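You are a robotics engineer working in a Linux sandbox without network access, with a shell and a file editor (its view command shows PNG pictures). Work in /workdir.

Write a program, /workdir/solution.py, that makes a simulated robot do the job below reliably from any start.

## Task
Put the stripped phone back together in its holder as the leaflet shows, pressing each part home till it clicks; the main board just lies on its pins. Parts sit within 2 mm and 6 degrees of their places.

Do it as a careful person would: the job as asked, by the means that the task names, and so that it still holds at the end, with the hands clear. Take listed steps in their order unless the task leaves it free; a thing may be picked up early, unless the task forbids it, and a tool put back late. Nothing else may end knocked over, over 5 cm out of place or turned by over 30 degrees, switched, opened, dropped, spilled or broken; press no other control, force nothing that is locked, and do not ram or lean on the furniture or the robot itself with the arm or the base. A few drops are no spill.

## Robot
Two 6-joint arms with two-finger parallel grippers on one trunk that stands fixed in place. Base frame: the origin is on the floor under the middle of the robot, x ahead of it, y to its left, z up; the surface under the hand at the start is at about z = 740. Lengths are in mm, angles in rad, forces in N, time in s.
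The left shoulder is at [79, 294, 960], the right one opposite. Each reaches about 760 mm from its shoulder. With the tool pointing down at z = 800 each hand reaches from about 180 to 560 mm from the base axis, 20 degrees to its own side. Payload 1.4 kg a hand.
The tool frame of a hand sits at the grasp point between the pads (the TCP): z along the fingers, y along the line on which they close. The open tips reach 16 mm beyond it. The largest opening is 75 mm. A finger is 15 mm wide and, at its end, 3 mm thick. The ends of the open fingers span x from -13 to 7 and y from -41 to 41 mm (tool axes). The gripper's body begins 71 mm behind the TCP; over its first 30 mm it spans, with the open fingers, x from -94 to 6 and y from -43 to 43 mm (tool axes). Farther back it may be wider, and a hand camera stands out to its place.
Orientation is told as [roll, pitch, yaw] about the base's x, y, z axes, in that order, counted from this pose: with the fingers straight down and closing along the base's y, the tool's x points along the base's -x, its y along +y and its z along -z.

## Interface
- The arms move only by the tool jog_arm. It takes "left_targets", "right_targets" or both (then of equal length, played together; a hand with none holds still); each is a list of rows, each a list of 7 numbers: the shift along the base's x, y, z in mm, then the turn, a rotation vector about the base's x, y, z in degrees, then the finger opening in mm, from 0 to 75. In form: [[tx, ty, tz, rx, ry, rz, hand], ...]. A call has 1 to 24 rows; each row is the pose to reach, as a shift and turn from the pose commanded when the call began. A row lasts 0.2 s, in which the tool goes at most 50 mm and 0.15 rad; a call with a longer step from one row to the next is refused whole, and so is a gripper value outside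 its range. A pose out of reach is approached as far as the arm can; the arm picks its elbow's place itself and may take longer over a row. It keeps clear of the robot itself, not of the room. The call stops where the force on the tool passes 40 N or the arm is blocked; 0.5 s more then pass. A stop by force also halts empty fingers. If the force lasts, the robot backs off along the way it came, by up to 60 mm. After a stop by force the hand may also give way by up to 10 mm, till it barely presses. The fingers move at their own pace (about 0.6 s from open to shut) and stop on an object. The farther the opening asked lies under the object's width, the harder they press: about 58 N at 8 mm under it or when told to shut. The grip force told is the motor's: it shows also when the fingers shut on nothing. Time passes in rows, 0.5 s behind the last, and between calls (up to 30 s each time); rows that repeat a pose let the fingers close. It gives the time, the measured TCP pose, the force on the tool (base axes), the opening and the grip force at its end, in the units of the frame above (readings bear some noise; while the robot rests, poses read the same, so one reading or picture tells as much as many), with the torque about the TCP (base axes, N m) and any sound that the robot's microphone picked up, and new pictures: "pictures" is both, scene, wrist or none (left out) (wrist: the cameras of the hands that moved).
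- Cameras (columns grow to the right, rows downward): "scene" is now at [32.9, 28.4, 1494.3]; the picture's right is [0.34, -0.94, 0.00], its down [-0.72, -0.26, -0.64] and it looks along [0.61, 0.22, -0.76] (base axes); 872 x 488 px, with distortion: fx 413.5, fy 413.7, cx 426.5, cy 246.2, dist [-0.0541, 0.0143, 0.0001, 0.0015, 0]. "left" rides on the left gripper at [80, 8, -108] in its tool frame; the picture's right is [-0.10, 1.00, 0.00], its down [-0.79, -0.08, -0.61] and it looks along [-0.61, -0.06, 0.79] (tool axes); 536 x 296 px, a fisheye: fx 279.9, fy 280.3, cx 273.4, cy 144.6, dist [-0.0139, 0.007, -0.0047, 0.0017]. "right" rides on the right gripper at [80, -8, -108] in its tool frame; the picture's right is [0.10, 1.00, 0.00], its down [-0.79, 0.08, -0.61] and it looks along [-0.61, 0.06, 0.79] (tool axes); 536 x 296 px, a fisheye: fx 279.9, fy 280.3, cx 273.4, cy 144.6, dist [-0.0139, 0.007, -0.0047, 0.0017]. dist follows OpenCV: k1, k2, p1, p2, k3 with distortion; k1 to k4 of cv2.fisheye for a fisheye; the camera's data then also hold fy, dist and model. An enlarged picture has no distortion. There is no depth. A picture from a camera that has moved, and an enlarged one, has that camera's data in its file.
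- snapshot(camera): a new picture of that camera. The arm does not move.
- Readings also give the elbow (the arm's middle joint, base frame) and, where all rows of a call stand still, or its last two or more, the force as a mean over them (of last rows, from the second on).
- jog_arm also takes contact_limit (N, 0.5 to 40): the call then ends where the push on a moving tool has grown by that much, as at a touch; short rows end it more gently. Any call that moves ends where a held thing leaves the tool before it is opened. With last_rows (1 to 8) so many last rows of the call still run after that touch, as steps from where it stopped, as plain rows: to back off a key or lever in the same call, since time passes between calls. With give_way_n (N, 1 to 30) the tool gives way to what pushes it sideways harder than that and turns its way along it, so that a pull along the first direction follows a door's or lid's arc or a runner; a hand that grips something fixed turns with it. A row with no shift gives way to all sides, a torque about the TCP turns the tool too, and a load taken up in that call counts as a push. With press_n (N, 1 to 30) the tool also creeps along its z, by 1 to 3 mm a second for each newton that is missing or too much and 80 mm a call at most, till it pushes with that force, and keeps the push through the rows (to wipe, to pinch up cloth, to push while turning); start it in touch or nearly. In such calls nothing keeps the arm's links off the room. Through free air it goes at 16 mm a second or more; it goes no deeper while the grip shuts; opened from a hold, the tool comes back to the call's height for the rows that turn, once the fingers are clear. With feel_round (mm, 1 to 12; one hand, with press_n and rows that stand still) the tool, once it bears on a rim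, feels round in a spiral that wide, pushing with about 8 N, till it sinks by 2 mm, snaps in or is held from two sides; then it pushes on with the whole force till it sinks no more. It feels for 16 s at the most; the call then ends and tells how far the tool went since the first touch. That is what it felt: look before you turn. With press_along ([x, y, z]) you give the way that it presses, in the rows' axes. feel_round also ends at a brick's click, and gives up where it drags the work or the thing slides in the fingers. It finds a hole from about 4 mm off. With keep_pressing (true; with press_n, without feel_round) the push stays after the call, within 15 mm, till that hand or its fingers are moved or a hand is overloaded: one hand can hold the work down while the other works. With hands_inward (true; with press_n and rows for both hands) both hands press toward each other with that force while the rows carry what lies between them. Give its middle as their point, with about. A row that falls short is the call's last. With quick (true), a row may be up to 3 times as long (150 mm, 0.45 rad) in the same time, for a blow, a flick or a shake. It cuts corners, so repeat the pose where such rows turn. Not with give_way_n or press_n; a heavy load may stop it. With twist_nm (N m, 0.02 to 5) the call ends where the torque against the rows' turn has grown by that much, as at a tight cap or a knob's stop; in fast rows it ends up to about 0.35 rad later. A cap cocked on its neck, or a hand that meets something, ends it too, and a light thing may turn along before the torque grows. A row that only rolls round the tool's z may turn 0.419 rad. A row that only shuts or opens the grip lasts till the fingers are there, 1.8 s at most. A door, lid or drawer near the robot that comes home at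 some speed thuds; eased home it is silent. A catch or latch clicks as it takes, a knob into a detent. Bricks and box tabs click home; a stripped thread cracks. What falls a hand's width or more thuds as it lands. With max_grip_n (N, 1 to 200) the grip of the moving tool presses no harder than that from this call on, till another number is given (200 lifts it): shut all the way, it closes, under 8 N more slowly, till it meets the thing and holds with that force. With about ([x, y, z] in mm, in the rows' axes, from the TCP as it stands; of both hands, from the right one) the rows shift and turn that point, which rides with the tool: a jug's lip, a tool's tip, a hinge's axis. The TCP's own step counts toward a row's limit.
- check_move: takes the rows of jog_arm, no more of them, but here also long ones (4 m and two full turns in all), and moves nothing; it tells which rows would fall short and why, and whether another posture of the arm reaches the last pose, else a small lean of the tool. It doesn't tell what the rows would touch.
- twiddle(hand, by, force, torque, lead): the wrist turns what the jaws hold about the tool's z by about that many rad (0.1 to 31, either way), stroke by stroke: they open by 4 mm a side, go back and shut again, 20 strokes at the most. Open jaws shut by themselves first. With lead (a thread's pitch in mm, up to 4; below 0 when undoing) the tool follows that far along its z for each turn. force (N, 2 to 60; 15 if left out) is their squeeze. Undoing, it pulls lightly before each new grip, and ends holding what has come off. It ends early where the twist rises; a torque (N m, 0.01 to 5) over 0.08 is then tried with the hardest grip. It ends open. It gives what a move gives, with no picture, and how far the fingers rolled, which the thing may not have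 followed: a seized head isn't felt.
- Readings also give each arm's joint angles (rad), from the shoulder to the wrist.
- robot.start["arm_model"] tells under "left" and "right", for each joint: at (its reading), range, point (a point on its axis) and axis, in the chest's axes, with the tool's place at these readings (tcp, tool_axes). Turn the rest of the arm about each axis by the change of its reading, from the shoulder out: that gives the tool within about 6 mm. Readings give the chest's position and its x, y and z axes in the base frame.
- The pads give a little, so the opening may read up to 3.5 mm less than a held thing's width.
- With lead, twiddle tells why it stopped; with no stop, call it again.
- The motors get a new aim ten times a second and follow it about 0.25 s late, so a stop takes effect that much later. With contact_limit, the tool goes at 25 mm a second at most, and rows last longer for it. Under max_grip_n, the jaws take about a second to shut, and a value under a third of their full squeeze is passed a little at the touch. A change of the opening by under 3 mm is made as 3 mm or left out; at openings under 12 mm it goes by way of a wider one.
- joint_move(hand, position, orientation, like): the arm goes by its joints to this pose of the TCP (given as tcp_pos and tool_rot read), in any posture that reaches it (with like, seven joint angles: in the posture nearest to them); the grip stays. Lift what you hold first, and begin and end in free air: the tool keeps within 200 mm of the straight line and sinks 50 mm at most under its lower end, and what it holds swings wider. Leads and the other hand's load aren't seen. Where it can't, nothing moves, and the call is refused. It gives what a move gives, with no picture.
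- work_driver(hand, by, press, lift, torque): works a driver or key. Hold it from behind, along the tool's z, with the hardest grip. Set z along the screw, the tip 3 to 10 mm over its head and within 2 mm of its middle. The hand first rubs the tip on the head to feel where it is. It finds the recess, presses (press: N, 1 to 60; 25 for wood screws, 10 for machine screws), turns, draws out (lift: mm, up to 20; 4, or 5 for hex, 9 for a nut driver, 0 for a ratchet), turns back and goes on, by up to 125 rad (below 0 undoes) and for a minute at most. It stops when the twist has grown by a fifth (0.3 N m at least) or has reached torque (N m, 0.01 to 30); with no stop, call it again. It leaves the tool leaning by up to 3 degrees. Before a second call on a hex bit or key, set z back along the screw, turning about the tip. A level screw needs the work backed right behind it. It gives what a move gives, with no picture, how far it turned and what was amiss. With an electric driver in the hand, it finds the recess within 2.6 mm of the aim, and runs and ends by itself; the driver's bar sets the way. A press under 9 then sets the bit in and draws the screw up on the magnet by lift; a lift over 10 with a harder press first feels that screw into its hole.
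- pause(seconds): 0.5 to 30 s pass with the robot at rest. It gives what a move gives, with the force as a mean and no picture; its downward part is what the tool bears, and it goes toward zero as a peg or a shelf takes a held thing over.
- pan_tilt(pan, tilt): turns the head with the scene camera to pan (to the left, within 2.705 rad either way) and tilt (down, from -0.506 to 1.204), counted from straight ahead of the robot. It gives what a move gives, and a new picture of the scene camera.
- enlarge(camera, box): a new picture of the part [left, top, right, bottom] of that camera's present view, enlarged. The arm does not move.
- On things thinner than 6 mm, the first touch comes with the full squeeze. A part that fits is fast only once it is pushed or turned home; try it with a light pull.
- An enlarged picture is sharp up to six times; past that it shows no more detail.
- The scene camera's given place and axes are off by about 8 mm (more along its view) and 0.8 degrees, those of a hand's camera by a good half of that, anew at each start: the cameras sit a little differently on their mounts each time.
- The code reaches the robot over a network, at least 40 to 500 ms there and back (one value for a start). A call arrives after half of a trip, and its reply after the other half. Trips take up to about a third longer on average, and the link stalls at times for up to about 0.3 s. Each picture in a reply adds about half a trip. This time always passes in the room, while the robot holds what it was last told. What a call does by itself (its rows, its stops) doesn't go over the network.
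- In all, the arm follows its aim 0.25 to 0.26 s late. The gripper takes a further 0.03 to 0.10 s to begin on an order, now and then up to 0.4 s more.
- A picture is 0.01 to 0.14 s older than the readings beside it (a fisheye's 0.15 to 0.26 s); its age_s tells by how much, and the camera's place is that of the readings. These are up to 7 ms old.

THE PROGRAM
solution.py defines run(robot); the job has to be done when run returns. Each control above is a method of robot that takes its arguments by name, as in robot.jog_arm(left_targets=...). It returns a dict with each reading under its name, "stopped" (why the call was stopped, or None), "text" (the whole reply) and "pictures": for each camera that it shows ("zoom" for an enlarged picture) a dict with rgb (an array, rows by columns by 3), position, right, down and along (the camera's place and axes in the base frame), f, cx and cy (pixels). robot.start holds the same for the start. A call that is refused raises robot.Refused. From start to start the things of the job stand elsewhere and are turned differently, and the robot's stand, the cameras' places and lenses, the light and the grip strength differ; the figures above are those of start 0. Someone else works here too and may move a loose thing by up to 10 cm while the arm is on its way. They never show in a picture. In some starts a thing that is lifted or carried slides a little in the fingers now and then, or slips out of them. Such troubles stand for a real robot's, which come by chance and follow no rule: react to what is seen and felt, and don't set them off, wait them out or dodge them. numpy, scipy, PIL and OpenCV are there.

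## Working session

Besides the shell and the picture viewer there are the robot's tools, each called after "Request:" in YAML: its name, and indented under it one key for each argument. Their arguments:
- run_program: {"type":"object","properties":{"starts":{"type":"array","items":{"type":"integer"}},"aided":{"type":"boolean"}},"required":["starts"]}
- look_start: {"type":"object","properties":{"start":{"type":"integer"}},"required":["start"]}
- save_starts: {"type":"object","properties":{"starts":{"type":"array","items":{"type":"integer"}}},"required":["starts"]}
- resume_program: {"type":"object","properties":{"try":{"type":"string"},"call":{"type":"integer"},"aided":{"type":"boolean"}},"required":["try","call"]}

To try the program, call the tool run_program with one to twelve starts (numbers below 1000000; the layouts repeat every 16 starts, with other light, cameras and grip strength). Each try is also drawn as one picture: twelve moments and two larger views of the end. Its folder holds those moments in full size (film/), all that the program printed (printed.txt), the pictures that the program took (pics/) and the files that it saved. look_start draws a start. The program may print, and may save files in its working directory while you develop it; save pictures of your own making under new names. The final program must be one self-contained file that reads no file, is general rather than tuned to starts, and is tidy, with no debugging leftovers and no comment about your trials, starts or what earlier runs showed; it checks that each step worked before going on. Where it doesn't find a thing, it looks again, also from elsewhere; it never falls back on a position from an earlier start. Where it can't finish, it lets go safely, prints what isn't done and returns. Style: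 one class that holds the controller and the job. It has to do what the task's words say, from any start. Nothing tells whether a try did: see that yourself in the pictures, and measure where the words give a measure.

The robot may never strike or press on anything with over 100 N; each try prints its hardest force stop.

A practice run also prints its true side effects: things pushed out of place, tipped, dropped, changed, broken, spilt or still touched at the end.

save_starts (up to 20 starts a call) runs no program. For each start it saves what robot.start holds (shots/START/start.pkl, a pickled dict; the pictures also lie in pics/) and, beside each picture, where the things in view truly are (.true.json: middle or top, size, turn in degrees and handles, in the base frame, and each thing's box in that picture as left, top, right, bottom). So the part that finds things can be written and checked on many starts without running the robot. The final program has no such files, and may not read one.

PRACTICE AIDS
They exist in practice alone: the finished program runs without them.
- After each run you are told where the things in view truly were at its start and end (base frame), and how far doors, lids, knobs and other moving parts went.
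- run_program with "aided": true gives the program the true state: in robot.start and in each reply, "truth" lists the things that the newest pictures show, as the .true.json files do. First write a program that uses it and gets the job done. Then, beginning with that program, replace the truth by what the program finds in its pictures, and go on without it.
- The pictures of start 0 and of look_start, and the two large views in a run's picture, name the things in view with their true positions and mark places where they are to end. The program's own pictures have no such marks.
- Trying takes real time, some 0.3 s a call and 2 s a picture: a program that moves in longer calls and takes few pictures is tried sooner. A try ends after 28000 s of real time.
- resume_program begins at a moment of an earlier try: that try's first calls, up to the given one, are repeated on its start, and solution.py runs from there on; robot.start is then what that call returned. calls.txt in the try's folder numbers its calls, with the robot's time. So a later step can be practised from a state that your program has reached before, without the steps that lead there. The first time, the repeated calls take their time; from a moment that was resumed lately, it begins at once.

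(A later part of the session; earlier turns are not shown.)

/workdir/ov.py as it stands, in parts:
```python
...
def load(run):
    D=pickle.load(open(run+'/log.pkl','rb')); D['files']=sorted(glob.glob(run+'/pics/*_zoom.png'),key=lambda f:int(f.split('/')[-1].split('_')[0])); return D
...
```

```bash
cd /workdir && cat p3.py p4.py
```

```text
# -------------------------------------------------------------------------------------- kinematics

JOINTS = [0, 1, 3, 4, 5, 6]
SHOULDER = np.arange(6) == 1
STIFFNESS = np.array([80, 80, 80, 15, 10, 8]) * 1e3
FRICTION = np.array([5, 20, 12, 11, 12, 9]) * 1e-3
RUN_UP = np.array([35, 85, 65, 60, 60, 45]) * 1e-3
SCATTER = np.array([1.5, 3.5, 6, 3.5, 2, 2]) * 1e-3


def forward(arm, angles):
    """The tool's pose in the base frame, and the twist of the TCP for each joint."""
    chain, axes, points = arm.chest, [], []
    for axis, point, turn in zip(arm.axes, arm.points, angles - arm.zero):
        axes.append(chain[:3, :3] @ axis)
        points.append(apply(chain, point))
        step = motion([0, 0, 0, *axis * turn])
        step[:3, 3] = point - step[:3, :3] @ point
        chain = chain @ step
    tool = chain @ arm.tool
    return tool, np.vstack([np.cross(axes, tool[:3, 3] - points).T, np.transpose(axes)])


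def shift_and_turn(start, end):
    return np.r_[end[:3, 3] - start[:3, 3], twist_of(end @ inv(start))[3:]]


def backward(arm, target, angles=(0.3, 0.8, 1.3, 0.8, 1.57, 0)):
    """The joint angles for a pose in the base frame, or None."""
    angles, weights = np.array(angles, float), np.repeat([1, 200], 3)
    for _ in range(40):
        tool, jacobian = forward(arm, angles)
        error, jacobian = weights * shift_and_turn(tool, target), jacobian * weights[:, None]
        if norm(error) < 0.01:
            return angles
        step = solve(jacobian.T @ jacobian + 20 * np.eye(6), jacobian.T @ error)
        angles = angles + step * min(1, 0.4 / np.abs(step).max())
        angles[2] = max(angles[2], 0.05)
    return None


def leeway(arm, angles):
    """How far the joints are from their limits and the elbow from being straight."""
    if angles is None:
        return -1.0
    return min((angles - arm.range[:, 0]).min(), (arm.range[:, 1] - angles).min(), (angles[2] - 0.3) / 2)


def tool_read(reading, name):
    turn = Rotation.from_euler("xyz", reading[name + "_tool_rot"]).as_matrix() @ np.diag([-1, 1, -1])
    return axes_at(turn.T, reading[name + "_tcp_pos"])


# ------------------------------------------------------------------------------------------ the job

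SAFE = 38.0
HOVER = 16.0
PARKED = np.array([-0.3, 0.05, 1.8, 1.25, 1.57, -0.3])
WOBBLE = variances(0.7, 0.7, 0.7, 0.004, 0.004, 0.004)


class Trouble(Exception):
    """A step has not worked."""


class PhoneAssembly:
    """Finds the parts, and puts them into the phone one by one.

    A Kalman filter holds the phone's place in the base frame and, for each arm, the offsets of its joints, of its
    camera, and what remains near its present posture. Every picture of a thing at a known height corrects it.
    """

    def __init__(self, robot):
        self.robot = robot
        self.reading = robot.start
        self.arms = [self.new_arm(name, 4 + 18 * k) for k, name in enumerate(("left", "right"))]
        self.frames = {name: np.array(picture["rgb"].shape[1::-1]) for name, picture in robot.start["pictures"].items()}
        self.state = np.zeros(40)
        self.spread = variances(12, 12, 12, 0.02, *([0.035] * 6 + [0.8] * 3 + [0.006] * 3 + [0.7] * 3 + [0.004] * 3) * 2)
        self.places = {}
        self.seated = []
        self.sounds = []

    def new_arm(self, name, first):
        model, picture = self.reading["arm_model"][name], self.reading["pictures"][name]
        zero = np.array(model["at"])[JOINTS]
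        return Record(name=name, side=1 if name == "right" else -1, zero=zero, range=np.array(model["range"])[JOINTS],
                      axes=np.array(model["axis"])[JOINTS], points=np.array(model["point"])[JOINTS],
                      tool=axes_at(model["tool_axes"], model["tcp"]),
                      chest=axes_at(self.reading["chest axes"], self.reading["chest position"]),
                      lens=Record(f=picture["f"], centre=np.array([picture["cx"], picture["cy"]])),
                      mount=inv(tool_read(self.reading, name)) @ camera_of(picture),
                      offsets=slice(first, first + 6), slack=slice(first + 6, first + 12), local=slice(first + 12, first + 18),
                      command=zero, angles=zero, opening=min(75.0, self.reading[name + "_opening"]),
                      lag=np.outer([-1, 1], FRICTION) + [0, 0.005, 0, 0, 0, 0], landings=np.zeros((2, 6)), load=None)

    # -- where things are

    def tool(self, arm, angles=None, change=0):
        state = self.state + change
        angles = arm.angles if angles is None else angles
        flange = forward(arm, angles + state[arm.offsets])[0]
        return inv(pose(*state[:4])) @ flange @ motion(state[arm.slack] + state[arm.local])

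    def camera(self, arm, change=0):
        return self.tool(arm, change=change) @ arm.mount

    def angles_for(self, arm, tool):
        angles = backward(arm, pose(*self.state[:4]) @ tool @ inv(motion(self.state[arm.slack] + self.state[arm.local])))
        return None if angles is None else angles - self.state[arm.offsets]

    def nearest(self, arm, tool):
        """The angles for that pose, drawn toward the shoulder as far as is needed to reach it."""
        inward = (apply(inv(pose(*self.state[:4])) @ arm.chest, arm.points[0]) - tool[:3, 3]) * [1, 1, 0]
        for share in np.arange(0, 0.4, 0.02):
            angles = self.angles_for(arm, pose(*inward * share) @ tool)
            if leeway(arm, angles) > 0.13:
                return angles
        raise Trouble("the place is out of reach")

    def width(self, arm):
        return self.reading[arm.name + "_opening"]

    def lowest(self, arm, angles):
        """The height of the lowest point of the hand and of what it holds."""
        points = hand_points(arm.opening)
        if arm.load:
            points = np.vstack([points, apply(arm.load.place, PARTS[arm.load.name].model.edges[:, 0])])
        return apply(self.tool(arm, angles), points)[:, 2].min()

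    def raised(self, arm, angles, height):
        """These angles with the shoulder raised till nothing is under that height."""
        for _ in range(3):
            angles = angles - SHOULDER * max(0, height - self.lowest(arm, angles)) / 540
        return angles

    def things(self, but=None):
        return [(HOLDER.model, np.eye(4))] + [(PARTS[name].model, place) for name, place in self.places.items() if name != but]

    def clearance(self, tool, opening, but=None):
        points = apply(tool, hand_points(opening))
        return min(gap(model, apply(inv(place), points)) for model, place in self.things(but))

    # -- moving

    def play(self, arm, path, opening=None, **options):
        """Command these joint angles, one set to a row."""
        arm.opening = arm.opening if opening is None else float(np.clip(opening, 0, 75))
        for first in range(0, len(path), 24):
            start, part_of_path = forward(arm, arm.command)[0], path[first:first + 24]
            rows = [[*shift_and_turn(start, forward(arm, angles)[0]) * np.repeat([1, 180 / np.pi], 3), arm.opening]
                    for angles in part_of_path]
            arm.command = part_of_path[-1]
            self.take(self.robot.jog_arm(**{arm.name + "_targets": np.array(rows).tolist()}, **options))
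            if self.reading["stopped"]:
                raise Trouble(f"the {arm.name} arm was stopped ({self.reading['stopped']})")

    def take(self, reading):
        """Take in new readings; what was learned about a posture fades as the arm leaves it."""
        self.reading = reading
        if reading.get("sound"):
            self.sounds.append(reading["sound"])
        for arm in self.arms:
            angles = backward(arm, tool_read(reading, arm.name), np.array(reading[arm.name + "_joint angles"])[JOINTS])
            kept = np.exp(-norm(angles - arm.angles) / 0.3)
            self.state[arm.local] *= kept
            self.spread[arm.local] *= kept
            self.spread[:, arm.local] *= kept
            self.spread[arm.local, arm.local] += (1 - kept ** 2) * WOBBLE
            arm.angles = angles

    def steps(self, arm, start, end, pace=1.0):
        move = shift_and_turn(forward(arm, start)[0], forward(arm, end)[0])
        size = max(norm(move[:3]) / 40, norm(move[3:]) / 0.125, np.abs(end - start).max() / 0.125)
        return ramp(start, end, int(size / pace) + 1)

    def travel(self, arm, goal, opening=None, height=SAFE):
        """Go to these angles over everything on the mat."""
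        for other in self.arms:
            if other is not arm and goal is not PARKED and norm(other.command - PARKED) > 0.1:
                self.travel(other, PARKED)
        corners = [arm.command, *(self.raised(arm, angles, height)
                                  for angles in [arm.command, *self.steps(arm, arm.command, goal)]), goal]
        path = [angles for start, end in zip(corners, corners[1:]) if norm(end - start) > 1e-3
                for angles in self.steps(arm, start, end)]
        arm.landings = np.minimum(arm.landings, 1)
        self.play(arm, path + [goal] * 2, opening)

    def approach(self, arm, goal, moving):
        """Bring some joints to their goals with a run-up, always from the same side so that their friction holds
        them back alike; then take the strain off them, so that they stay."""
        way = np.ones(6)
        way[4] = -np.sign(forward(arm, goal)[1][2, 4] or 1)
        way[5] = np.sign(goal[5] or 1)
        learned = (way > 0).astype(int), np.arange(6)
        aim = np.where(moving, goal + arm.lag[learned], arm.command)
        back = aim - moving * way * np.maximum(RUN_UP, 2 * np.abs(arm.lag[learned]) + 0.025)
        self.play(arm, ramp(arm.command, back, 2) + [back] + ramp(back, aim, 8 if moving[1:3].any() else 4)
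                  + [aim] * 2 + [aim - moving * way * FRICTION])
        arm.landings[learned] += moving
        arm.lag[learned] += moving * np.clip(goal - arm.angles, -0.03, 0.03) / np.minimum(arm.landings[learned] + 0.4, 5)

    def line_up(self, arm, held, goal, weights, tolerance):
        """Set all joints but the shoulder so that lowering it takes a pose in the hand to a goal.
        Gives the error that remains, by these weights, and the shoulder's angle at the goal."""
        ideal = self.angles_for(arm, goal @ inv(held))
        if leeway(arm, ideal) < 0:
            raise Trouble("the place is out of reach")
        slope = slopes(lambda change: twist_of(inv(goal) @ self.tool(arm, ideal + change) @ held), 6)[1]
        sink = slope[2] / slope[2, 1]
        slope = (slope - np.outer(slope[:, 1], sink)) * np.array(weights)[:, None]
        for attempt in itertools.count():
            off = (arm.angles - ideal) * ~SHOULDER
            if norm(slope @ off) < tolerance * (1 + attempt / 10) or attempt == 16:
                return norm(slope @ off), ideal[1] - sink @ off, attempt
            options = []
            for chosen in itertools.product([False, True], repeat=5):
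                moving = np.insert(chosen, 1, False)
                free, aim = slope[:, moving], off * ~moving
                aim[moving] = -solve(free.T @ free + 100 * np.eye(moving.sum()), free.T @ slope @ aim)
                if moving.any():
                    options.append((norm(slope @ aim) ** 2 + 0.25 * norm(free * SCATTER[moving]) ** 2, len(options), moving, aim))
            _, _, moving, aim = min(options)
            self.approach(arm, ideal + aim, moving)

    def hover(self, arm, tool, height, opening=None):
        """Come to rest over a pose of the tool, with only the shoulder raised."""
        goal = self.angles_for(arm, tool)
        if leeway(arm, goal) < 0:
            raise Trouble("the place is out of reach")
        self.travel(arm, self.raised(arm, goal, max(SAFE, height + 20)), opening)
        self.approach(arm, self.raised(arm, goal, height), np.ones(6, bool))

    def grip(self, arm, opening):
        self.play(arm, [arm.command] * 5, opening)

    # -- looking

    def enlarge(self, camera, middle, width, height):
        limit = self.frames[camera]
        size = np.minimum([width, height], limit)
        corner = np.clip(middle - size / 2, 0, limit - size)
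        return view_of(self.robot.enlarge(camera=camera, box=[int(v) for v in (*corner, *corner + size)])["pictures"]["zoom"])

    def look(self, arm, points, widest=200):
        """An enlarged picture of these points from a hand's camera."""
        seen = apply(inv(self.camera(arm)), points)
        aside = norm(seen[:, :2], axis=1, keepdims=True)
        spots = seen[:, :2] / aside * np.arctan2(aside, seen[:, 2:]) * arm.lens.f + arm.lens.centre
        size = np.clip(np.ptp(spots, axis=0).max(), 90, widest)
        return self.enlarge(arm.name, (spots.min(0) + spots.max(0)) / 2, size, size)

    def scene_of(self, arm, but=None):
        """What may hide a thing from a hand's camera, in that camera's axes."""
        back = inv(self.camera(arm))
        tool = back @ self.tool(arm)
        scene = hand_scene(tool, self.width(arm)) + [(model, back @ place) for model, place in self.things(but)[1:]]
        if arm.load and arm.load.name != but:
            scene.append((PARTS[arm.load.name].model, tool @ arm.load.place))
        return scene

    def observe(self, arm, view, name, place, own, needed=0.6):
        """Fit a part, or without a name the holder, near a place that is known to within its own covariance.
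        Corrects the filter, and gives the fit with its pose in the phone's axes; None if it is not there."""
        model, others = PARTS.get(name, HOLDER).model, self.scene_of(arm, name)

        def mismatch(change, seen):
            return twist_of(inv(seen) @ inv(self.camera(arm, change)) @ place)

        guess = inv(self.camera(arm)) @ place
        slope = slopes(lambda change: mismatch(change, guess), 40)[1]
        prior = slope @ self.spread @ slope.T + own
        result = self.match(view, name, model, others, guess, prior)
        if result.share < needed:
            return None
        gain = self.spread @ slope.T @ inv(prior)
        change = np.zeros(40)
        for _ in range(4):
            change = gain @ (slope @ change - mismatch(change, result.place))
        self.state = self.state + change
        self.spread = self.spread - gain @ (prior - result.spread) @ gain.T
        result.place = self.camera(arm) @ result.place
        return result

    def match(self, view, name, model, others, guess, prior):
        return fit(view, lambda place: outline(view, model, place, others), guess, prior)

    def survey(self):
        """Find the holder and the parts with the scene camera."""
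        for arm in self.arms:
            self.travel(arm, PARKED, 75, -np.inf)
        view = view_of(self.robot.pan_tilt(pan=0.0, tilt=0.97)["pictures"]["scene"])
        _, holder = search(view, HOLDER, inv(view.given) @ pose(500, 0, 740 - MAT), (220, 320))[0]
        middle, scale = project(view, holder[:3, 3]), view.f / holder[2, 3]
        wide = self.enlarge("scene", middle, 640 * scale, 360 * scale)
        result = self.match(wide, None, HOLDER.model, [], holder, variances(4, 4, 14, 0.015, 0.015, 0.06))
        holder = wide.given @ result.place
        self.state[:4] = *holder[:3, 3], yaw_of(holder)
        for name in sorted(PARTS, key=lambda name: SHINY[PARTS[name].model.materials].all()):
            level = result.place @ pose(z=MAT if name == "back cover" else STAND)
            for score, place in search(wide, PARTS[name], level, (290, 150), count=6):
                place = inv(result.place) @ place
                if all(norm(place[:2, 3] - other[:2, 3]) > 15 for other in self.places.values()):
                    self.places[name] = place
                    break

    def calibrate(self, arm):
        """Find how the hand's camera sits from the fingers, and the joints' offsets from views of the holder."""
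        self.travel(arm, self.nearest(arm, fingers_at((arm.side * 170, -85, 50), arm.side * -1.0, -0.4, 0)), 66)
        view = self.look(arm, apply(self.tool(arm), [[6, -48, 20], [6, 48, 20], [-40, 0, -22]]))
        tool = inv(arm.mount)
        result = fit(view, lambda place: finger_outline(view, self.width(arm), place), tool,
                     carried(variances(4, 4, 6, 0.008, 0.008, 0.008), arm.mount))
        if result.share < 0.8:
            raise Trouble("the fingers are not to be seen")
        arm.mount = inv(result.place)
        for number, (y, z, turn, lean) in enumerate([(-35, 60, -1.2, -0.5), (-35, 45, 0.4, 0.3), (10, 30, 0, 0.55)]):
            self.travel(arm, self.nearest(arm, fingers_at((0, y, z), arm.side * turn, lean, 0)), 75)
            view = self.look(arm, stack(rect(0, 0, 70, 150), 0))
            if number == 0:
                back = inv(self.camera(arm))
                _, found = search(view, HOLDER, back, (50, 50), 0.14)[0]
                self.state[arm.local] = twist_of(inv(self.tool(arm)) @ inv(inv(back) @ found) @ self.tool(arm))
                self.absorb(arm)
            if not self.observe(arm, view, None, np.eye(4), 1e-6 * np.eye(6)):
                raise Trouble("the holder is not to be seen")

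    def absorb(self, arm):
        """Move the state, without making it surer, so that it explains a large local error."""
        target = self.tool(arm)
        self.state[arm.local] = 0
        for _ in range(3):
            error, slope = slopes(lambda change: twist_of(inv(target) @ self.tool(arm, change=change)), 40)
            own = variances(1, 1, 10, 0.05, 0.05, 0.05)
            self.state = self.state - self.spread @ slope.T @ solve(slope @ self.spread @ slope.T + own, error)

    # -- planning

    def plans(self, name):
        """Ways to take a part from where it lies and put it into its seat, the best first."""
        item, place, found = PARTS[name], self.places[name], []
        for arm, quarter, lean in itertools.product(self.arms, range(4), np.radians(np.arange(-34, 43, 4))):
            turn = quarter * np.pi / 2
            width = item.size[quarter % 2]
            if width > 66:
                continue
            grasp = fingers_at((0, 0, item.size[2]), turn, lean, item.grip)
            seat = self.angles_for(arm, item.seat @ grasp)
            if leeway(arm, seat) < 0.04:
                continue
            for yaw in np.arange(0, 2 * np.pi, 2 * np.pi / (item.turns or 12)):
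                start = place @ pose(yaw=yaw)
                room = min(leeway(arm, seat), leeway(arm, self.angles_for(arm, start @ grasp)))
                if room < 0.04:
                    continue
                clear = min(self.clearance(item.seat @ grasp @ pose(z=-1), width + 3, name),
                            self.clearance(start @ grasp, width + 12, name))
                cost = lean + 0.5 * abs(lean) + 8 * max(0, 0.16 - room) + max(0, 0.3 - clear)
                found.append(Record(arm=arm, grasp=grasp, start=start, width=width, turn=turn, lean=lean, cost=cost, room=room, clear=clear))
        return sorted(found, key=lambda plan: plan.cost)

    # -- the steps

    def corners(self, name, place, margin):
        size = PARTS[name].size
        return apply(place, prism(rect(0, 0, *size[:2] + 2 * margin), -1, size[2] + 1))

    def pick(self, name, plan):
        arm, item, place = plan.arm, PARTS[name], plan.start
        self.hover(arm, place @ plan.grasp, place[2, 3] + item.size[2] + 14, plan.width + 14)
        view = self.look(arm, self.corners(name, place, 8))
        result = self.observe(arm, view, name, place, variances(2, 2, 0.2, 0.004, 0.004, 0.04 if item.turns else 1e-3))
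        if not result:
            raise Trouble(f"the {name} is not where it was")
        place = self.places[name] = result.place
        frame = pose(z=item.size[2], yaw=plan.turn)
        held = inv(plan.grasp) @ frame
        error, shoulder, tries = self.line_up(arm, held, place @ frame, [0.4, 0.7, 0, 8, 10, 10], 0.5)
        for attempt in range(12):
            self.approach(arm, SHOULDER * shoulder + ~SHOULDER * arm.angles, SHOULDER)
            off = twist_of(inv(place @ frame) @ self.tool(arm) @ held)
            self.note("pick", error, tries, off)
            if abs(off[2]) < 0.5 + attempt / 20:
                break
        self.grip(arm, plan.width - 4)
        off = twist_of(inv(place @ frame) @ self.tool(arm) @ held)
        self.note("gripped", off, self.width(arm), self.reading[arm.name + "_gripper_force"])
        if not plan.width - 3.2 < self.width(arm) < plan.width + 1.5:
            raise Trouble(f"the {name} was not gripped")
        arm.load = Record(name=name, place=held @ inv(motion(off * [0, 1, 1, 1, 0, 0])) @ inv(frame),
                          spread=carried(variances(0.25, 0.6, 0.6, 0.04, 0.01, 0.01 if item.turns else 1e-3), frame))
        del self.places[name]

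    def check_load(self, arm, view):
        """Measure how the part sits in the fingers."""
        load, back = arm.load, inv(self.camera(arm)) @ self.tool(arm)
        others = [(model, place) for model, place in self.scene_of(arm, load.name)] + [(HOLDER.model, inv(self.camera(arm)))]
        result = self.match(view, load.name, PARTS[load.name].model, others, back @ load.place, load.spread)
        if result.share < 0.5:
            raise Trouble(f"the {load.name} is not in the fingers")
        self.note("in hand", twist_of(inv(back @ load.place) @ result.place))
        load.place = inv(back) @ result.place

    def insert(self, name, plan):
        arm, item = plan.arm, PARTS[name]
        mouth = item.seat @ pose(z=item.mouth)
        self.hover(arm, mouth @ inv(arm.load.place), HOVER)
        self.check_load(arm, self.look(arm, self.corners(name, self.tool(arm) @ arm.load.place, 3)))
        view = self.look(arm, self.corners(name, item.seat, 24))
        if not self.observe(arm, view, None, np.eye(4), 1e-6 * np.eye(6)):
            raise Trouble("the holder is not to be seen")
        reach = item.size[:2] / 2
        error, shoulder, tries = self.line_up(arm, arm.load.place, mouth, [1, 1, 0, reach[1], reach[0], norm(reach)], 0.35)
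        self.note("lined up", error, tries)
        self.sink(arm, name, shoulder)

    def note(self, *words):
        pass
```

```bash
cd /workdir && cat dev.py x1.py x2.py ov.py
```

```text
import pickle, time, base64
CHECKPOINT = ''
np.set_printoptions(precision=2, suppress=True, linewidth=200)
NAMES = {'main board': 'main board', 'shield': 'processor shield', 'camera': 'camera unit', 'earpiece': 'earpiece unit', 'charging port': 'charging port unit',
         'loudspeaker': 'loudspeaker unit', 'motor': 'vibration motor', 'battery': 'slim battery', 'back cover': 'back cover'}


class Counting:
    def __init__(s, robot):
        s.r = robot; s.start = robot.start; s.Refused = robot.Refused; s.calls = 0; s.zooms = 0; s.truth = {}; s.log = []; s.real = []
    def __getattr__(s, k):
        def call(**kw):
            t = time.time(); r = getattr(s.r, k)(**kw); s.real.append(time.time() - t); s.calls += 1; s.zooms += k == 'enlarge'
            for t in r.get('truth') or []: s.truth[t['name']] = t
            s.log.append((k, kw, {a: b for a, b in r.items() if a != 'pictures'}))
            return r
        return call


def fmt(w):
    if isinstance(w, np.ndarray) and w.shape == (6,): return str(w * [1, 1, 1, 57.3, 57.3, 57.3])
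    if isinstance(w, (float, np.floating)): return f'{w:.2f}'
    return str(w)


class Dev(PhoneAssembly):
    def __init__(s, robot):
        s.fits = []; s.t0 = time.time(); s.moves = []; s.cks = {}; s.extra = []
        if CHECKPOINT:
            s.__dict__.update(pickle.loads(base64.b64decode(CHECKPOINT))); s.robot = Counting(robot); s.robot.calls = s.call0
        else: super().__init__(Counting(robot))
    def keep(s):
        d = {k: v for k, v in s.__dict__.items() if k not in ('robot', 'fits', 't0', 'moves', 'cks', 'extra')}
        d['reading'] = {k: v for k, v in s.reading.items() if k != 'pictures'}; d['call0'] = s.robot.calls
        s.cks[s.robot.calls] = pickle.dumps(d)
    def true(s, name):
        t = s.robot.truth.get(NAMES[name]); return t and (t['centre'], t['yaw'], t.get('tilt'), t['foot_top_z'])
    def note(s, *w):
        s.keep()
        print(f'[{s.robot.calls} {s.reading["time"]:.0f}s]', *map(fmt, w))
    def match(s, view, name, model, others, guess, prior):
        r = super().match(view, name, model, others, guess, prior)
        keys = {id(HOLDER.model): 'holder', id(FINGER): 'finger', id(PALM): 'palm', **{id(p.model): n for n, p in PARTS.items()}}
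        s.fits.append(dict(n=s.robot.zooms - 1, call=s.robot.calls, name=name, others=[(keys[id(m)], p) for m, p in others], guess=guess, prior=prior, place=r.place, share=r.share))
        s.note(f'fit#{len(s.fits) - 1}', name, r.share, r.count, twist_of(inv(guess) @ r.place), 'sd', np.sqrt(np.diag(r.spread))[:3])
        return r
    def approach(s, arm, goal, moving):
        before = arm.angles
        super().approach(arm, goal, moving)
        s.moves.append((arm.name, goal, moving, before, arm.angles, arm.lag.copy()))
    def take(s, reading):
        super().take(reading)
        if 'click' in reading['text'] or 'sound' in reading['text'] or 'thud' in reading['text']:
            s.note('HEARD', {k: v for k, v in reading.items() if 'sound' in k or 'hear' in k}, [l for l in reading['text'].split('\n') if 'click' in l or 'sound' in l or 'thud' in l])
    def save(s):
        pickle.dump(dict(fits=s.fits, moves=s.moves, log=s.robot.log, state=s.state, extra=s.extra, cks=s.cks, real=s.robot.real), open('log.pkl', 'wb'))
        print('calls', s.robot.calls, 'zooms', s.robot.zooms, 'real', round(time.time() - s.t0), 'cpu', round(time.process_time()))
class X(Dev):
    def rec(s, arm, name, tag, held):
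        s.extra.append((name, tag, arm.name, arm.command.copy(), arm.angles.copy(), forward(arm, arm.angles)[1], s.reading.get(arm.name + '_mean force'), s.reading[arm.name + '_torque']))
        s.note(tag, twist_of(inv(PARTS[name].seat) @ s.tool(arm) @ held), 'F', s.reading.get(arm.name + '_mean force'), ((arm.command - arm.angles) * 1e3).round().astype(int).tolist(), s.width(arm))
    def ramp_force(s, arm, name, held, forces):
        J = forward(arm, arm.angles)[1]; base = arm.command.copy()
        tip = apply(s.tool(arm) @ held, [0, 0, 4]); T = pose(*s.state[:4]); r = T[:3, :3] @ (tip - s.tool(arm)[:3, 3])
        tau = J.T @ np.r_[0, 0, -1, np.cross(r, [0, 0, -1])]
        for F in forces:
            aim = base + tau * F / STIFFNESS
            s.play(arm, ramp(arm.command, aim, 2) + [aim] * 3); s.rec(arm, name, f'F{F}', held)
            if 'click' in s.reading['text']: break
        s.look(arm, s.corners(name, PARTS[name].seat, 10)); s.note('true', s.true(name))
        s.play(arm, ramp(arm.command, base - SHOULDER * .02, 4) + [base - SHOULDER * .02] * 2); s.rec(arm, name, 'relaxed', held)
    def inspect(s, arm, name):
        item = PARTS[name]
        v = s.look(arm, s.corners(name, item.seat, 14))
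        s.observe(arm, v, None, np.eye(4), 1e-6 * np.eye(6))
        r = s.observe(arm, v, name, item.seat @ pose(z=1), variances(.6, .6, 1.5, .07, .07, .03)); s.note('true', s.true(name))
    def sink(s, arm, name, shoulder):
        item = PARTS[name]; held = arm.load.place
        s.rec(arm, name, 'hover', held)
        aim = arm.command.copy(); aim[1] = shoulder + arm.lag[1, 1] + (item.mouth + 5) / 540
        s.play(arm, ramp(arm.command, aim, 8) + [aim] * 2); s.rec(arm, name, 'down', held)
        s.look(arm, s.corners(name, item.seat, 10)); s.note('true', s.true(name))
        s.grip(arm, arm.opening + 9); s.rec(arm, name, 'open', held)
        arm.load = None; s.places[name] = item.seat
        up = s.raised(arm, arm.command, 30); s.play(arm, ramp(arm.command, up, 4) + [up] * 2, None)
        s.grip(arm, 40); s.inspect(arm, name)
    def press(s, name, plan):
        arm, item = plan.arm, PARTS[name]
        touch = fingers_at((0, 0, item.size[2]), plan.turn, plan.lean, 0.01); held = inv(touch)
        s.hover(arm, item.seat @ pose(z=2) @ touch, HOVER, max(0, plan.width - 11))
        error, shoulder, tries = s.line_up(arm, held, item.seat @ pose(z=2), [1, 1, 0, 5, 5, 3], 0.8)
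        aim = arm.command.copy(); aim[1] = shoulder + arm.lag[1, 1] + 5 / 540
        s.play(arm, ramp(arm.command, aim, 8) + [aim] * 2); s.rec(arm, name, 'down', held)
        s.ramp_force(arm, name, held, (5, 10, 15, 20, 26))
        up = s.raised(arm, arm.command, 30); s.play(arm, ramp(arm.command, up, 4) + [up] * 2, None)
        s.grip(arm, 40); s.inspect(arm, name)

def run(robot):
    job = X(robot)
    try:
        if not CHECKPOINT:
            job.survey()
            for arm in job.arms:
                job.calibrate(arm); job.note('state', job.state[:4], (job.state[arm.offsets] * 1e3).round(0).tolist(), job.state[arm.slack])
        for name in ['earpiece', 'loudspeaker']:
            P = job.plans(name)
            for p in P[:1]: job.note(name, p.arm.name, p.turn, np.degrees(p.lean), p.cost, p.room, p.clear)
            job.pick(name, P[0]); job.insert(name, P[0]); job.press(name, P[0])
    except Trouble as e: print(e)
    finally:
        job.save()
def run(robot):
    job = Dev(robot); arm = job.arms[1]; rng = np.random.default_rng(0)
    try:
        job.hover(arm, fingers_at((40, 20, 40), 0, 0.55, 0), 50)
        q0 = arm.angles.copy(); band = np.array([8, 33, 20, 20, 20, 14]) * 1e-3
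        for mode, n in (('all', 50), ('wrist', 20)):
            m = {'j1': SHOULDER, 'all': np.ones(6), 'wrist': np.array([1, 0, 0, 1, 1, 1])}[mode]
            for k in range(n):
                q = arm.angles.copy(); way = np.where(np.abs(q - q0) > 0.015, np.sign(q0 - q), rng.choice([-1, 1], 6))
                A = way * m * band * rng.uniform(0.8, 2.6, 6)
                job.play(arm, [q + A, q], quick=True); job.extra.append((mode, A, arm.angles - q, np.array(job.reading['right_joint angles'])[JOINTS]))
    finally:
        job.save()
from vt import *
MODELS={'holder':HOLDER.model,'finger':FINGER,'palm':PALM,**{n:p.model for n,p in PARTS.items()}}
def load(run):
    D=pickle.load(open(run+'/log.pkl','rb')); D['files']=sorted(glob.glob(run+'/pics/*_zoom.png'),key=lambda f:int(f.split('/')[-1].split('_')[0])); return D
def parts(D,k):
    f=D['fits'][k]; v=view_of(loadpic(D['files'][f['n']])); return f,v,MODELS[f['name'] or 'holder'],[(MODELS[a],b) for a,b in f['others']]
if __name__=='__main__':
    D=load(sys.argv[1]); ims=[];lab=[]; sc=float(sys.argv[4]) if len(sys.argv)>4 else 1
    for k in eval(sys.argv[2]):
        if isinstance(k,str): ims.append(overlay(view_of(loadpic(D['files'][int(k)])),[],sc)); lab.append('pic '+k); continue
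        f,v,m,o=parts(D,k); ims.append(overlay(v,[outline(v,m,f['place'],o)],sc)); lab.append(f"#{k} pic{f['n']} {f['share']:.2f}")
    sheet(ims,int(sys.argv[3]),'pics/v.png',None,lab)
```

View /workdir/start0/pics/000_scene.png

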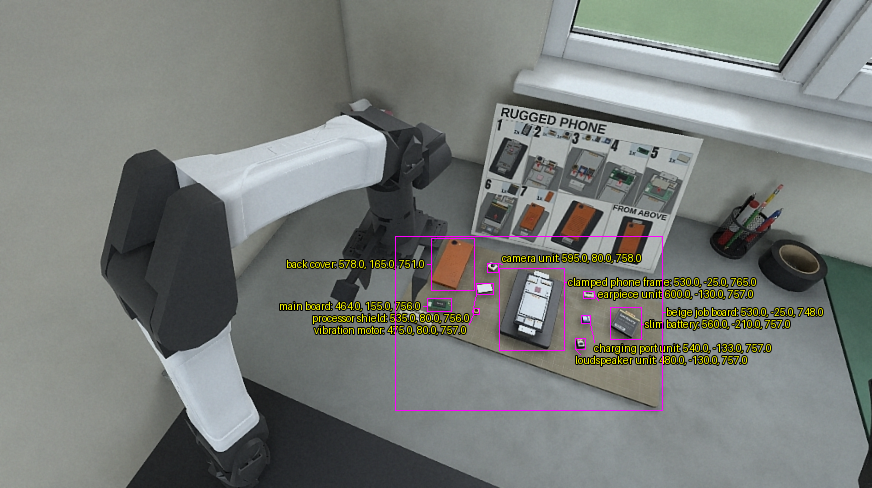

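```bash
cd /workdir && ls runs runs/*start0 | head -100; cat vt.py view.py plot.py; cat start0/pics/000_scene.true.json 2>/dev/null | head -50
```

```text
runs:
002_start0
003_start14
004_start0
005_start0
006_start0
006_start3
007_start0
007_start3
009_start0
009_start1
009_start2
009_start3
009_start4
010_start0
011_start0
012_start0
013_start0

runs/002_start0:
calls.txt
film
film.png
pics
printed.txt
solution.py

runs/004_start0:
calls.txt
film
film.png
log.pkl
pics
printed.txt
solution.py

runs/005_start0:
calls.txt
film
film.png
log.pkl
pics
printed.txt
solution.py

runs/006_start0:
calls.txt
film
film.png
log.pkl
pics
printed.txt
solution.py

runs/007_start0:
calls.txt
film
film.png
log.pkl
pics
printed.txt
solution.py

runs/009_start0:
calls.txt
film
film.png
log.pkl
pics
printed.txt
solution.py

runs/010_start0:
calls.txt
film
film.png
log.pkl
pics
printed.txt
solution.py

runs/011_start0:
calls.txt
film
film.png
log.pkl
pics
printed.txt
solution.py

runs/012_start0:
calls.txt
film
film.png
log.pkl
pics
printed.txt
solution.py

runs/013_start0:
exec(open('p1.py').read()+open('p2.py').read())
import pickle,sys,time,json,glob
from view import sheet
np.set_printoptions(precision=2,suppress=True,linewidth=200)
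def loadrun(run):
    L=pickle.load(open(run+'/log.pkl','rb')); F=sorted(glob.glob(run+'/pics/*_zoom.png'),key=lambda f:int(f.split('/')[-1].split('_')[0]))
    for l in L:
        if 'n' in l: l['file']=F[l['n']]
    return [l for l in L if 'n' in l]
def loadpic(f):
    p={k:(np.array(v) if isinstance(v,list) else v) for k,v in json.load(open(f[:-4]+'.json')).items()}; p['rgb']=cv2.imread(f)[...,::-1].copy(); return p
def overlay(v,Ss,scale=1.0,g=0.7):
    a=cv2.resize((255*(v.rgb.clip(0,255)/255.)**g).astype(np.uint8),None,fx=scale,fy=scale,interpolation=cv2.INTER_CUBIC)
    for S in Ss:
        if not len(S.spots): continue
        un=max(1,.18*np.median(S.scale)); o,f=edge_offsets(v,S,round(3*un)); o/=un
        for u,ok in zip(S.spots,f&(np.abs(o)<1.3)): cv2.circle(a,tuple(np.round(((u+.5)*scale-.5)*16).astype(int)),14,(0,255,0) if ok else (255,0,0),-1,cv2.LINE_AA,4)
    return a
def sd(*v): return np.diag(np.square(v))
def toolT(st,h):
    T=np.eye(4); T[:3,:3]=Rotation.from_euler('xyz',st[h+'_tool_rot']).as_matrix()@np.diag([-1.,1,-1]); T[:3,3]=st[h+'_tcp_pos']; return T
TF=pose(530,-25,776,-np.pi/2)
TR={'main board':(464,155,-80,754),'shield':(535,80,-58,754),'camera':(595,80,-108,754),'earpiece':(600,-130,-78,754),'charging port':(540,-133,-160,754),'loudspeaker':(480,-130,-65,754),'motor':(475,80,-90,754),'battery':(560,-210,-106,754),'back cover':(578,165,-90,746)}
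def TP(n): x,y,a,z=TR[n]; return pose(x,y,z,np.radians(a))
import pickle,sys,numpy as np,cv2
def sheet(ims,cols,out,size=None,labels=None):
    ims=[np.ascontiguousarray(i) for i in ims]
    if size: ims=[cv2.resize(i,(size,int(size*i.shape[0]/i.shape[1])),interpolation=cv2.INTER_AREA) for i in ims]
    H=max(i.shape[0] for i in ims); W=max(i.shape[1] for i in ims)
    rows=-(-len(ims)//cols); S=np.zeros((H*rows,W*cols,3),np.uint8)
    for k,i in enumerate(ims):
        y,x=k//cols*H,k%cols*W; S[y:y+i.shape[0],x:x+i.shape[1]]=i
        if labels: cv2.putText(S,str(labels[k]),(x+4,y+16),0,0.55,(255,0,255),2)
    cv2.imwrite(out,S[...,::-1])
if __name__=='__main__':
    L=pickle.load(open(sys.argv[1]+'/log.pkl','rb')); idx=eval(sys.argv[2])
    sheet([L[i]['pic']['rgb'] for i in idx],int(sys.argv[3]),'pics/v.png',int(sys.argv[4]) if len(sys.argv)>4 else None,[f"{i} {L[i]['tag']}" for i in idx])
import numpy as np,cv2
COLS=[(200,0,0),(0,140,0),(0,0,220),(200,120,0),(150,0,180),(0,150,150)]
def plot(series,title='',W=560,H=300,line=True):
    im=np.full((H,W,3),255,np.uint8); X=np.concatenate([s[0] for s in series]);Y=np.concatenate([s[1] for s in series])
    x0,x1,y0,y1=X.min(),X.max()+1e-9,Y.min(),Y.max()+1e-9
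    f=lambda x,y:(int(45+(x-x0)/(x1-x0)*(W-55)),int(H-18-(y-y0)/(y1-y0)*(H-38)))
    for k in range(5):
        y=y0+(y1-y0)*k/4; cv2.line(im,f(x0,y),f(x1,y),(225,225,225)); cv2.putText(im,f'{y:.3g}',(0,f(x0,y)[1]+3),0,.38,(0,0,0))
        x=x0+(x1-x0)*k/4; cv2.putText(im,f'{x:.3g}',(f(x,y0)[0]-15,H-3),0,.38,(0,0,0))
    for (x,y),c in zip(series,COLS*5):
        P=[f(a,b) for a,b in zip(x,y)]
        for p in P: cv2.circle(im,p,2,c,-1)
        if line: cv2.polylines(im,[np.array(P)],False,c,1,cv2.LINE_AA)
    cv2.putText(im,title,(50,13),0,.45,(0,0,0)); return im
```

```bash
cd /workdir && cat an5.py; ls runs/013_start0 runs/012_start0; cat runs/012_start0/printed.txt | tail -40; python3 an5.py 2>&1 | tail
```

```text
import pickle,numpy as np,sys
from plot import plot
from view import sheet
D=pickle.load(open(sys.argv[1]+'/log.pkl','rb')); ims=[]
for j in range(6):
    S=[]
    for mode in sorted(set(e[0] for e in D['extra'])):
        E=[e for e in D['extra'] if e[0]==mode]; S.append((np.array([e[1][j] for e in E])*1e3,np.array([e[2][j] for e in E])*1e3))
    ims.append(plot(S,f'j{j} step vs pulse',line=False))
sheet(ims,3,'pics/v.png')
runs/012_start0:
calls.txt
film
film.png
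log.pkl
pics
printed.txt
solution.py

runs/013_start0:
calls.txt
film
film.png
log.pkl
pics
printed.txt
solution.py
calls 52 zooms 0 real 31 cpu 1
Traceback (most recent call last):
  File "solution.py", line 954, in run
    job.play(arm, [q + A, q]); job.extra.append((mode, A, arm.angles - q, np.array(job.reading['right_joint angles'])[JOINTS]))
    ~~~~~~~~^^^^^^^^^^^^^^^^^
  File "solution.py", line 620, in play
    self.take(self.robot.jog_arm(**{arm.name + "_targets": np.array(rows).tolist()}))
              ~~~~~~~~~~~~~~~~~~^^^^^^^^^^^^^^^^^^^^^^^^^^^^^^^^^^^^^^^^^^^^^^^^^^^^
  File "solution.py", line 899, in call
    t = time.time(); r = getattr(s.r, k)(**kw); s.real.append(time.time() - t); s.calls += 1; s.zooms += k == 'enlarge'
                         ~~~~~~~~~~~~~~~^^^^^^
Refused: row 1 steps farther than a row can; nothing moved
Traceback (most recent call last):
  File "/workdir/an5.py", line 4, in <module>
    D=pickle.load(open(sys.argv[1]+'/log.pkl','rb')); ims=[]
                       ~~~~~~~~^^^
IndexError: list index out of range
```

```bash
cd /workdir && python3 an5.py runs/013_start0; python3 - <<'E'
import pickle,numpy as np
np.set_printoptions(precision=1,suppress=True,linewidth=200)
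D=pickle.load(open('runs/013_start0/log.pkl','rb'))
for e in D['extra'][:70]: print(e[0],e[1]*1e3,e[2]*1e3)
print(D['log'][-1][2]['text'])
print(D['log'][-1][2].keys())
E
```

```text
all [  6.6  74.7  48.9 -37.8 -42.3 -24.9] [ -2.2  15.3  14.1  -4.8 -10.7  -1.6]
all [ 18.7 -28.4 -42.3  22.3  47.1 -24.8] [  0.8  -0.5 -21.8   9.5  11.1  -3.4]
all [ -8.2 -66.2 -39.3 -38.2 -29.8 -36.3] [-0.1 -2.9 -4.6 -1.5 -7.3 -7.3]
all [ 16.3  49.5 -20.9  42.   34.9  19. ] [ 1.7  5.5 -2.7 15.7  8.2  2.6]
all [-11.6 -60.3  27.6 -37.4 -28.2  21.1] [ 0.7 -0.7  0.6 -5.1 -3.8  1.1]
all [ -7.6 -75.9 -44.3 -24.6  47.6  12.7] [ -0.  -14.8  15.4  -1.    9.    1.6]
all [ 17.9 -40.1  17.9 -30.6  23.1 -13.5] [ 1.4 -1.8 12.1 -7.6  3.4 -0.7]
all [  9.3  82.4  29.1 -19.8  38.6  34.6] [ 1.1  5.1 36.3 -7.9  8.4  8.2]
all [-12.5 -63.2 -51.8  50.2 -32.6 -30.3] [ -0.3 -16.9  -3.3   4.4  -9.2  -8.4]
all [-12.4 -70.  -41.6  49.6 -20.1  29.6] [ 0.6 -5.1  0.1  8.4 -2.7  5.6]
all [ 18.8  84.7 -50.5  21.4  51.  -33.6] [ 2.3 32.2 -6.2  1.7 13.8 -4.3]
all [-17.9 -81.3 -25.6 -35.4 -31.9 -34.7] [  0.  -22.9   0.5 -11.1  -9.   -5.3]
all [  6.8 -69.1 -16.6  43.3 -34.5  34.6] [-0.  -1.4 -1.1 10.5 -7.3  7.8]
all [-11.4 -52.  -50.8  36.2  25.3 -17.3] [  0.5  -0.9 -24.5  11.3   3.8   1.4]
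all [-10.6  61.2 -35.9 -45.1 -36.2 -18.5] [ -1.2  15.3  -7.8  -7.4 -11.8  -2.8]
all [-20.2 -48.3 -35.9 -37.4  46.5  14.9] [-2.4 -2.1  3.1 -6.5 10.   1.7]
all [ 18.2 -51.1 -45.9  16.4  29.1 -13.2] [ 0.4  0.4 -0.8  0.4  0.2  0.3]
all [-20.   33.9  47.1 -18.1  29.7  22. ] [-0.3  1.7 13.4  3.1  4.9  2.5]
all [-10.8 -42.4 -47.1  47.7  34.4  19.9] [ -1.6  -0.8 -10.   13.9   6.5   1.1]
all [ 19.1  74.7  40.  -50.5 -49.3 -30.1] [ -0.8  14.1  16.  -16.8 -14.6  -7.2]
all [ 16.  -68.8 -22.  -30.2  48.8 -25.3] [  0.2 -18.9  13.  -17.2  11.3  -1.7]
all [ 13.9  31.7 -51.3 -36.6  16.2  30.7] [  0.3  -0.4   4.9 -15.1  -3.3   1.9]
all [  9.1  66.3 -23.   36.8  37.7 -35.5] [ 1.1 10.1  3.4 10.1  9.9 -5.3]
all [ -9.  -49.5 -18.3 -42.1 -19.2  21.2] [ 0.5  0.2 -0.4 -8.9 -2.9  2.5]
all [ 17.4  80.8 -20.6  18.6 -18.5  33.1] [-0.3 15.5 -0.3 -0.1 -1.8  2.4]
all [ 16.1 -45.3 -41.6  32.6 -34.3 -31.1] [ 0.3  0.5 -6.3  5.9 -4.3 -5. ]
all [-18.  -55.4 -51.6  22.6 -50.7 -31.4] [ -0.1  -1.4 -10.8   1.2 -14.   -4.4]
all [ 15.8 -80.7 -18.3  46.1 -29.7  19.4] [ -0.4 -10.8   9.5   1.5  -4.7   1.4]
all [ 12.5  78.5 -19.1  41.5 -44.4  31.3] [  0.6  12.    7.4   1.9 -10.    7. ]
all [ 11.6 -51.2 -35.5  20.1  30.7 -11.2] [ 1.8  0.2 -1.1  0.1  7.9 -0.3]
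all [-16.5 -75.2 -51.3  46.4 -31.3 -35.9] [-3.2 -7.4 -9.7 13.2 -8.2 -8. ]
all [ 19.6 -54.7 -47.1  41.3  26.6  30.5] [ -1.1   0.6 -10.1   9.8   3.    5.2]
all [  7.5 -54.7 -31.4 -31.3 -37.1 -14.3] [ 1.9  0.4 -3.4 -0.3 -9.6 -0.8]
all [-19.3 -61.  -17.4  41.6  36.5  32. ] [-1.8  1.  -1.6 12.3  8.1  6.2]
all [ 11.4 -36.6 -30.1 -43.1  31.8  26. ] [ -0.3  -0.5  -6.  -12.    1.3   0.8]
all [  9.1 -77.7 -36.3  33.4 -48.4 -13.4] [ -0.6  -6.6  -1.    5.6 -11.5   0.8]
all [-16.1  48.  -27.9 -50.   23.2 -24.1] [-0.2  7.7 -5.3 -8.5  3.7 -3.4]
all [ 17.8 -59.5  24.  -36.1  16.4  29.2] [ 0.4 -1.2  4.4 -9.1 -0.4  4.2]
all [ -7.5 -41.  -36.7  30.2  51.7  34.5] [-1.9  1.5 -4.   3.3  9.1  6.3]
all [ -8.4 -45.  -41.8  48.4  28.3  17.2] [-0.3 -0.9 -1.1 10.1  2.8  1.6]
all [ 10.1 -30.7 -16.6  36.9  22.9 -35.8] [-0.1  1.2 -2.6  8.1 -0.2 -9.7]
all [  9.7 -70.9  39.2 -42.1 -19.  -20.1] [-0.1 -4.8 10.3 -9.  -2.4 -0. ]
all [  9.2 -82.5 -21.9 -46.7  45.6 -21.1] [ -0.2 -18.    2.7  -7.4   9.4  -1.3]
all [-18.5 -71.4 -40.9  48.9 -45.6  15.7] [ -6.7 -10.1  11.8   1.9 -16.8  -0.5]
all [ 12.1  38.4 -49.8 -19.4  16.2 -19.3] [-0.8  2.7 -9.6 -0.1 -0.7 -2.3]
all [  8.9  61.2 -50.5 -41.8  51.3  25.7] [ -0.4   5.6  -2.4 -12.7  11.2   3.2]
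all [ 19.2  63.9 -28.8  35.  -24.2  30.8] [ 0.7 11.1 -3.9  3.6 -3.2  5. ]
all [-16.1 -71.6 -20.   38.5  30.9  26.7] [ 0.7 -6.7 -0.3  8.5  5.8  3.5]
all [ 13.9  53.9 -26.3  24.2  41.   28.7] [ 0.1  4.4  2.6 -2.1  7.8  2.9]
all [-14.  -76.4 -33.5  33.1 -25.3  15.1] [ -2.2 -11.4  -0.    1.2  -7.   -0.1]
wrist [-11.7   0.   -0.   49.7 -30.   15.4] [-1.1 -0.6  0.8  8.9 -7.1 -2.1]
wrist [  9.3   0.   -0.   37.8 -22.9 -14.2] [ 0.4  1.3 -3.   7.6 -4.1  1. ]
wrist [  7.5   0.   -0.  -18.4  43.8 -31.9] [ 2.8 -0.3  0.3  0.1 11.9 -5.3]
wrist [ 11.6  -0.   -0.  -28.8 -38.9 -28.2] [ -0.5  -1.    2.   -2.  -11.9  -4.1]
wrist [ 14.9   0.   -0.  -35.6  38.   26.6] [ 0.6  0.3 -0.6 -3.5  8.7  1.3]
wrist [ 12.6  -0.   -0.  -47.5  49.9  17.8] [ 0.6  1.6 -3.3 -6.4  9.4  0.2]
wrist [ 20.4  -0.   -0.  -37.7 -34.5 -32.2] [ 0.5 -3.2  7.1 -8.8 -8.1 -5. ]
wrist [-12.7   0.   -0.  -22.6 -26.7  25.7] [-0.2  0.4 -2.1  0.2 -3.1  3.7]
wrist [-17.4  -0.   -0.  -41.8  33.4 -36.4] [ -1.8   1.3  -1.4  -4.7   1.4 -10.3]
wrist [ 8.6  0.  -0.  34.4 23.  30.9] [-1.9 -0.  -0.5  7.  -0.4  5.1]
wrist [-15.    0.   -0.  -26.1 -42.3  25.5] [ -1.4   0.4  -0.8  -0.1 -13.2  -0.3]
wrist [ 10.8   0.   -0.  -25.5  47.  -18. ] [ 1.9  0.2  0.   0.1 13.   1.6]
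wrist [19.3  0.  -0.  20.4 18.8 24.7] [ 1.7 -1.2  2.9 -1.8  2.2  3.1]
wrist [ 11.8  -0.   -0.   28.8 -24.  -18.3] [-0.7  0.5 -1.5  3.4 -4.7  0. ]
wrist [-15.2   0.   -0.  -19.1 -36.9 -29.7] [ -1.3   1.4  -2.3   0.9 -10.2  -5.4]
wrist [ -7.6   0.   -0.   33.   48.2 -22.8] [-1.3 -1.2  1.8  8.9  8.3 -2.3]
wrist [-11.    0.   -0.  -16.2 -42.   28.3] [  0.8   0.8  -0.8   0.2 -11.7   2.5]
wrist [ -8.1   0.   -0.  -22.6  31.2  20.7] [ 1.1  0.5 -1.5  1.4  5.9  1. ]
wrist [ 11.8  -0.   -0.  -21.2  43.   28.1] [ 0.3 -1.5  2.7 -2.2  5.   1.7]
wrist [ 17.2  -0.   -0.  -28.8  48.9  30.1] [ 1.3  0.9 -2.6 -1.8  9.5  4.5]
time: 128.4
left_tcp_pos: [300.6, 390.2, 973.3]
left_tool_rot: [0.025, -0.04, 0.005]
left_contact_force: [0.8, 0.3, -0.8]
left_torque: [0.06, -0.02, 0.06]
left_opening: 75.0
left_gripper_force: 0.0
left_joint angles: [-0.302, 0.059, 0.0, 1.785, 1.251, 1.583, -0.295]
left_elbow: [93.8, 311.2, 1224.1]
right_tcp_pos: [548.1, -69.2, 842.8]
right_tool_rot: [0.007, -0.546, -0.007]
right_contact_force: [-0.1, 1.1, 0.4]
right_torque: [0.0, -0.03, -0.04]
right_opening: 75.0
right_gripper_force: 0.2
right_joint angles: [0.482, 0.84, 0.0, 1.227, 0.579, 1.81, 0.426]
right_elbow: [251.9, -200.0, 1136.0]
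right joints allow a turn about the tool's z of: [1.571, -2.443]
chest position: [0.0, 0.0, 960.0]
chest axes: [[1.0, 0.0, 0.0], [0.0, 1.0, 0.0], [0.0, 0.0, 1.0]]
head pan, tilt: [0.0, 0.972]
dict_keys(['stopped', 'text', 'time', 'left_tcp_pos', 'left_tool_rot', 'left_contact_force', 'left_torque', 'left_opening', 'left_gripper_force', 'left_joint angles', 'left_elbow', 'right_tcp_pos', 'right_tool_rot', 'right_contact_force', 'right_torque', 'right_opening', 'right_gripper_force', 'right_joint angles', 'right_elbow', "right joints allow a turn about the tool's z of", 'chest position', 'chest axes', 'head pan, tilt'])
```

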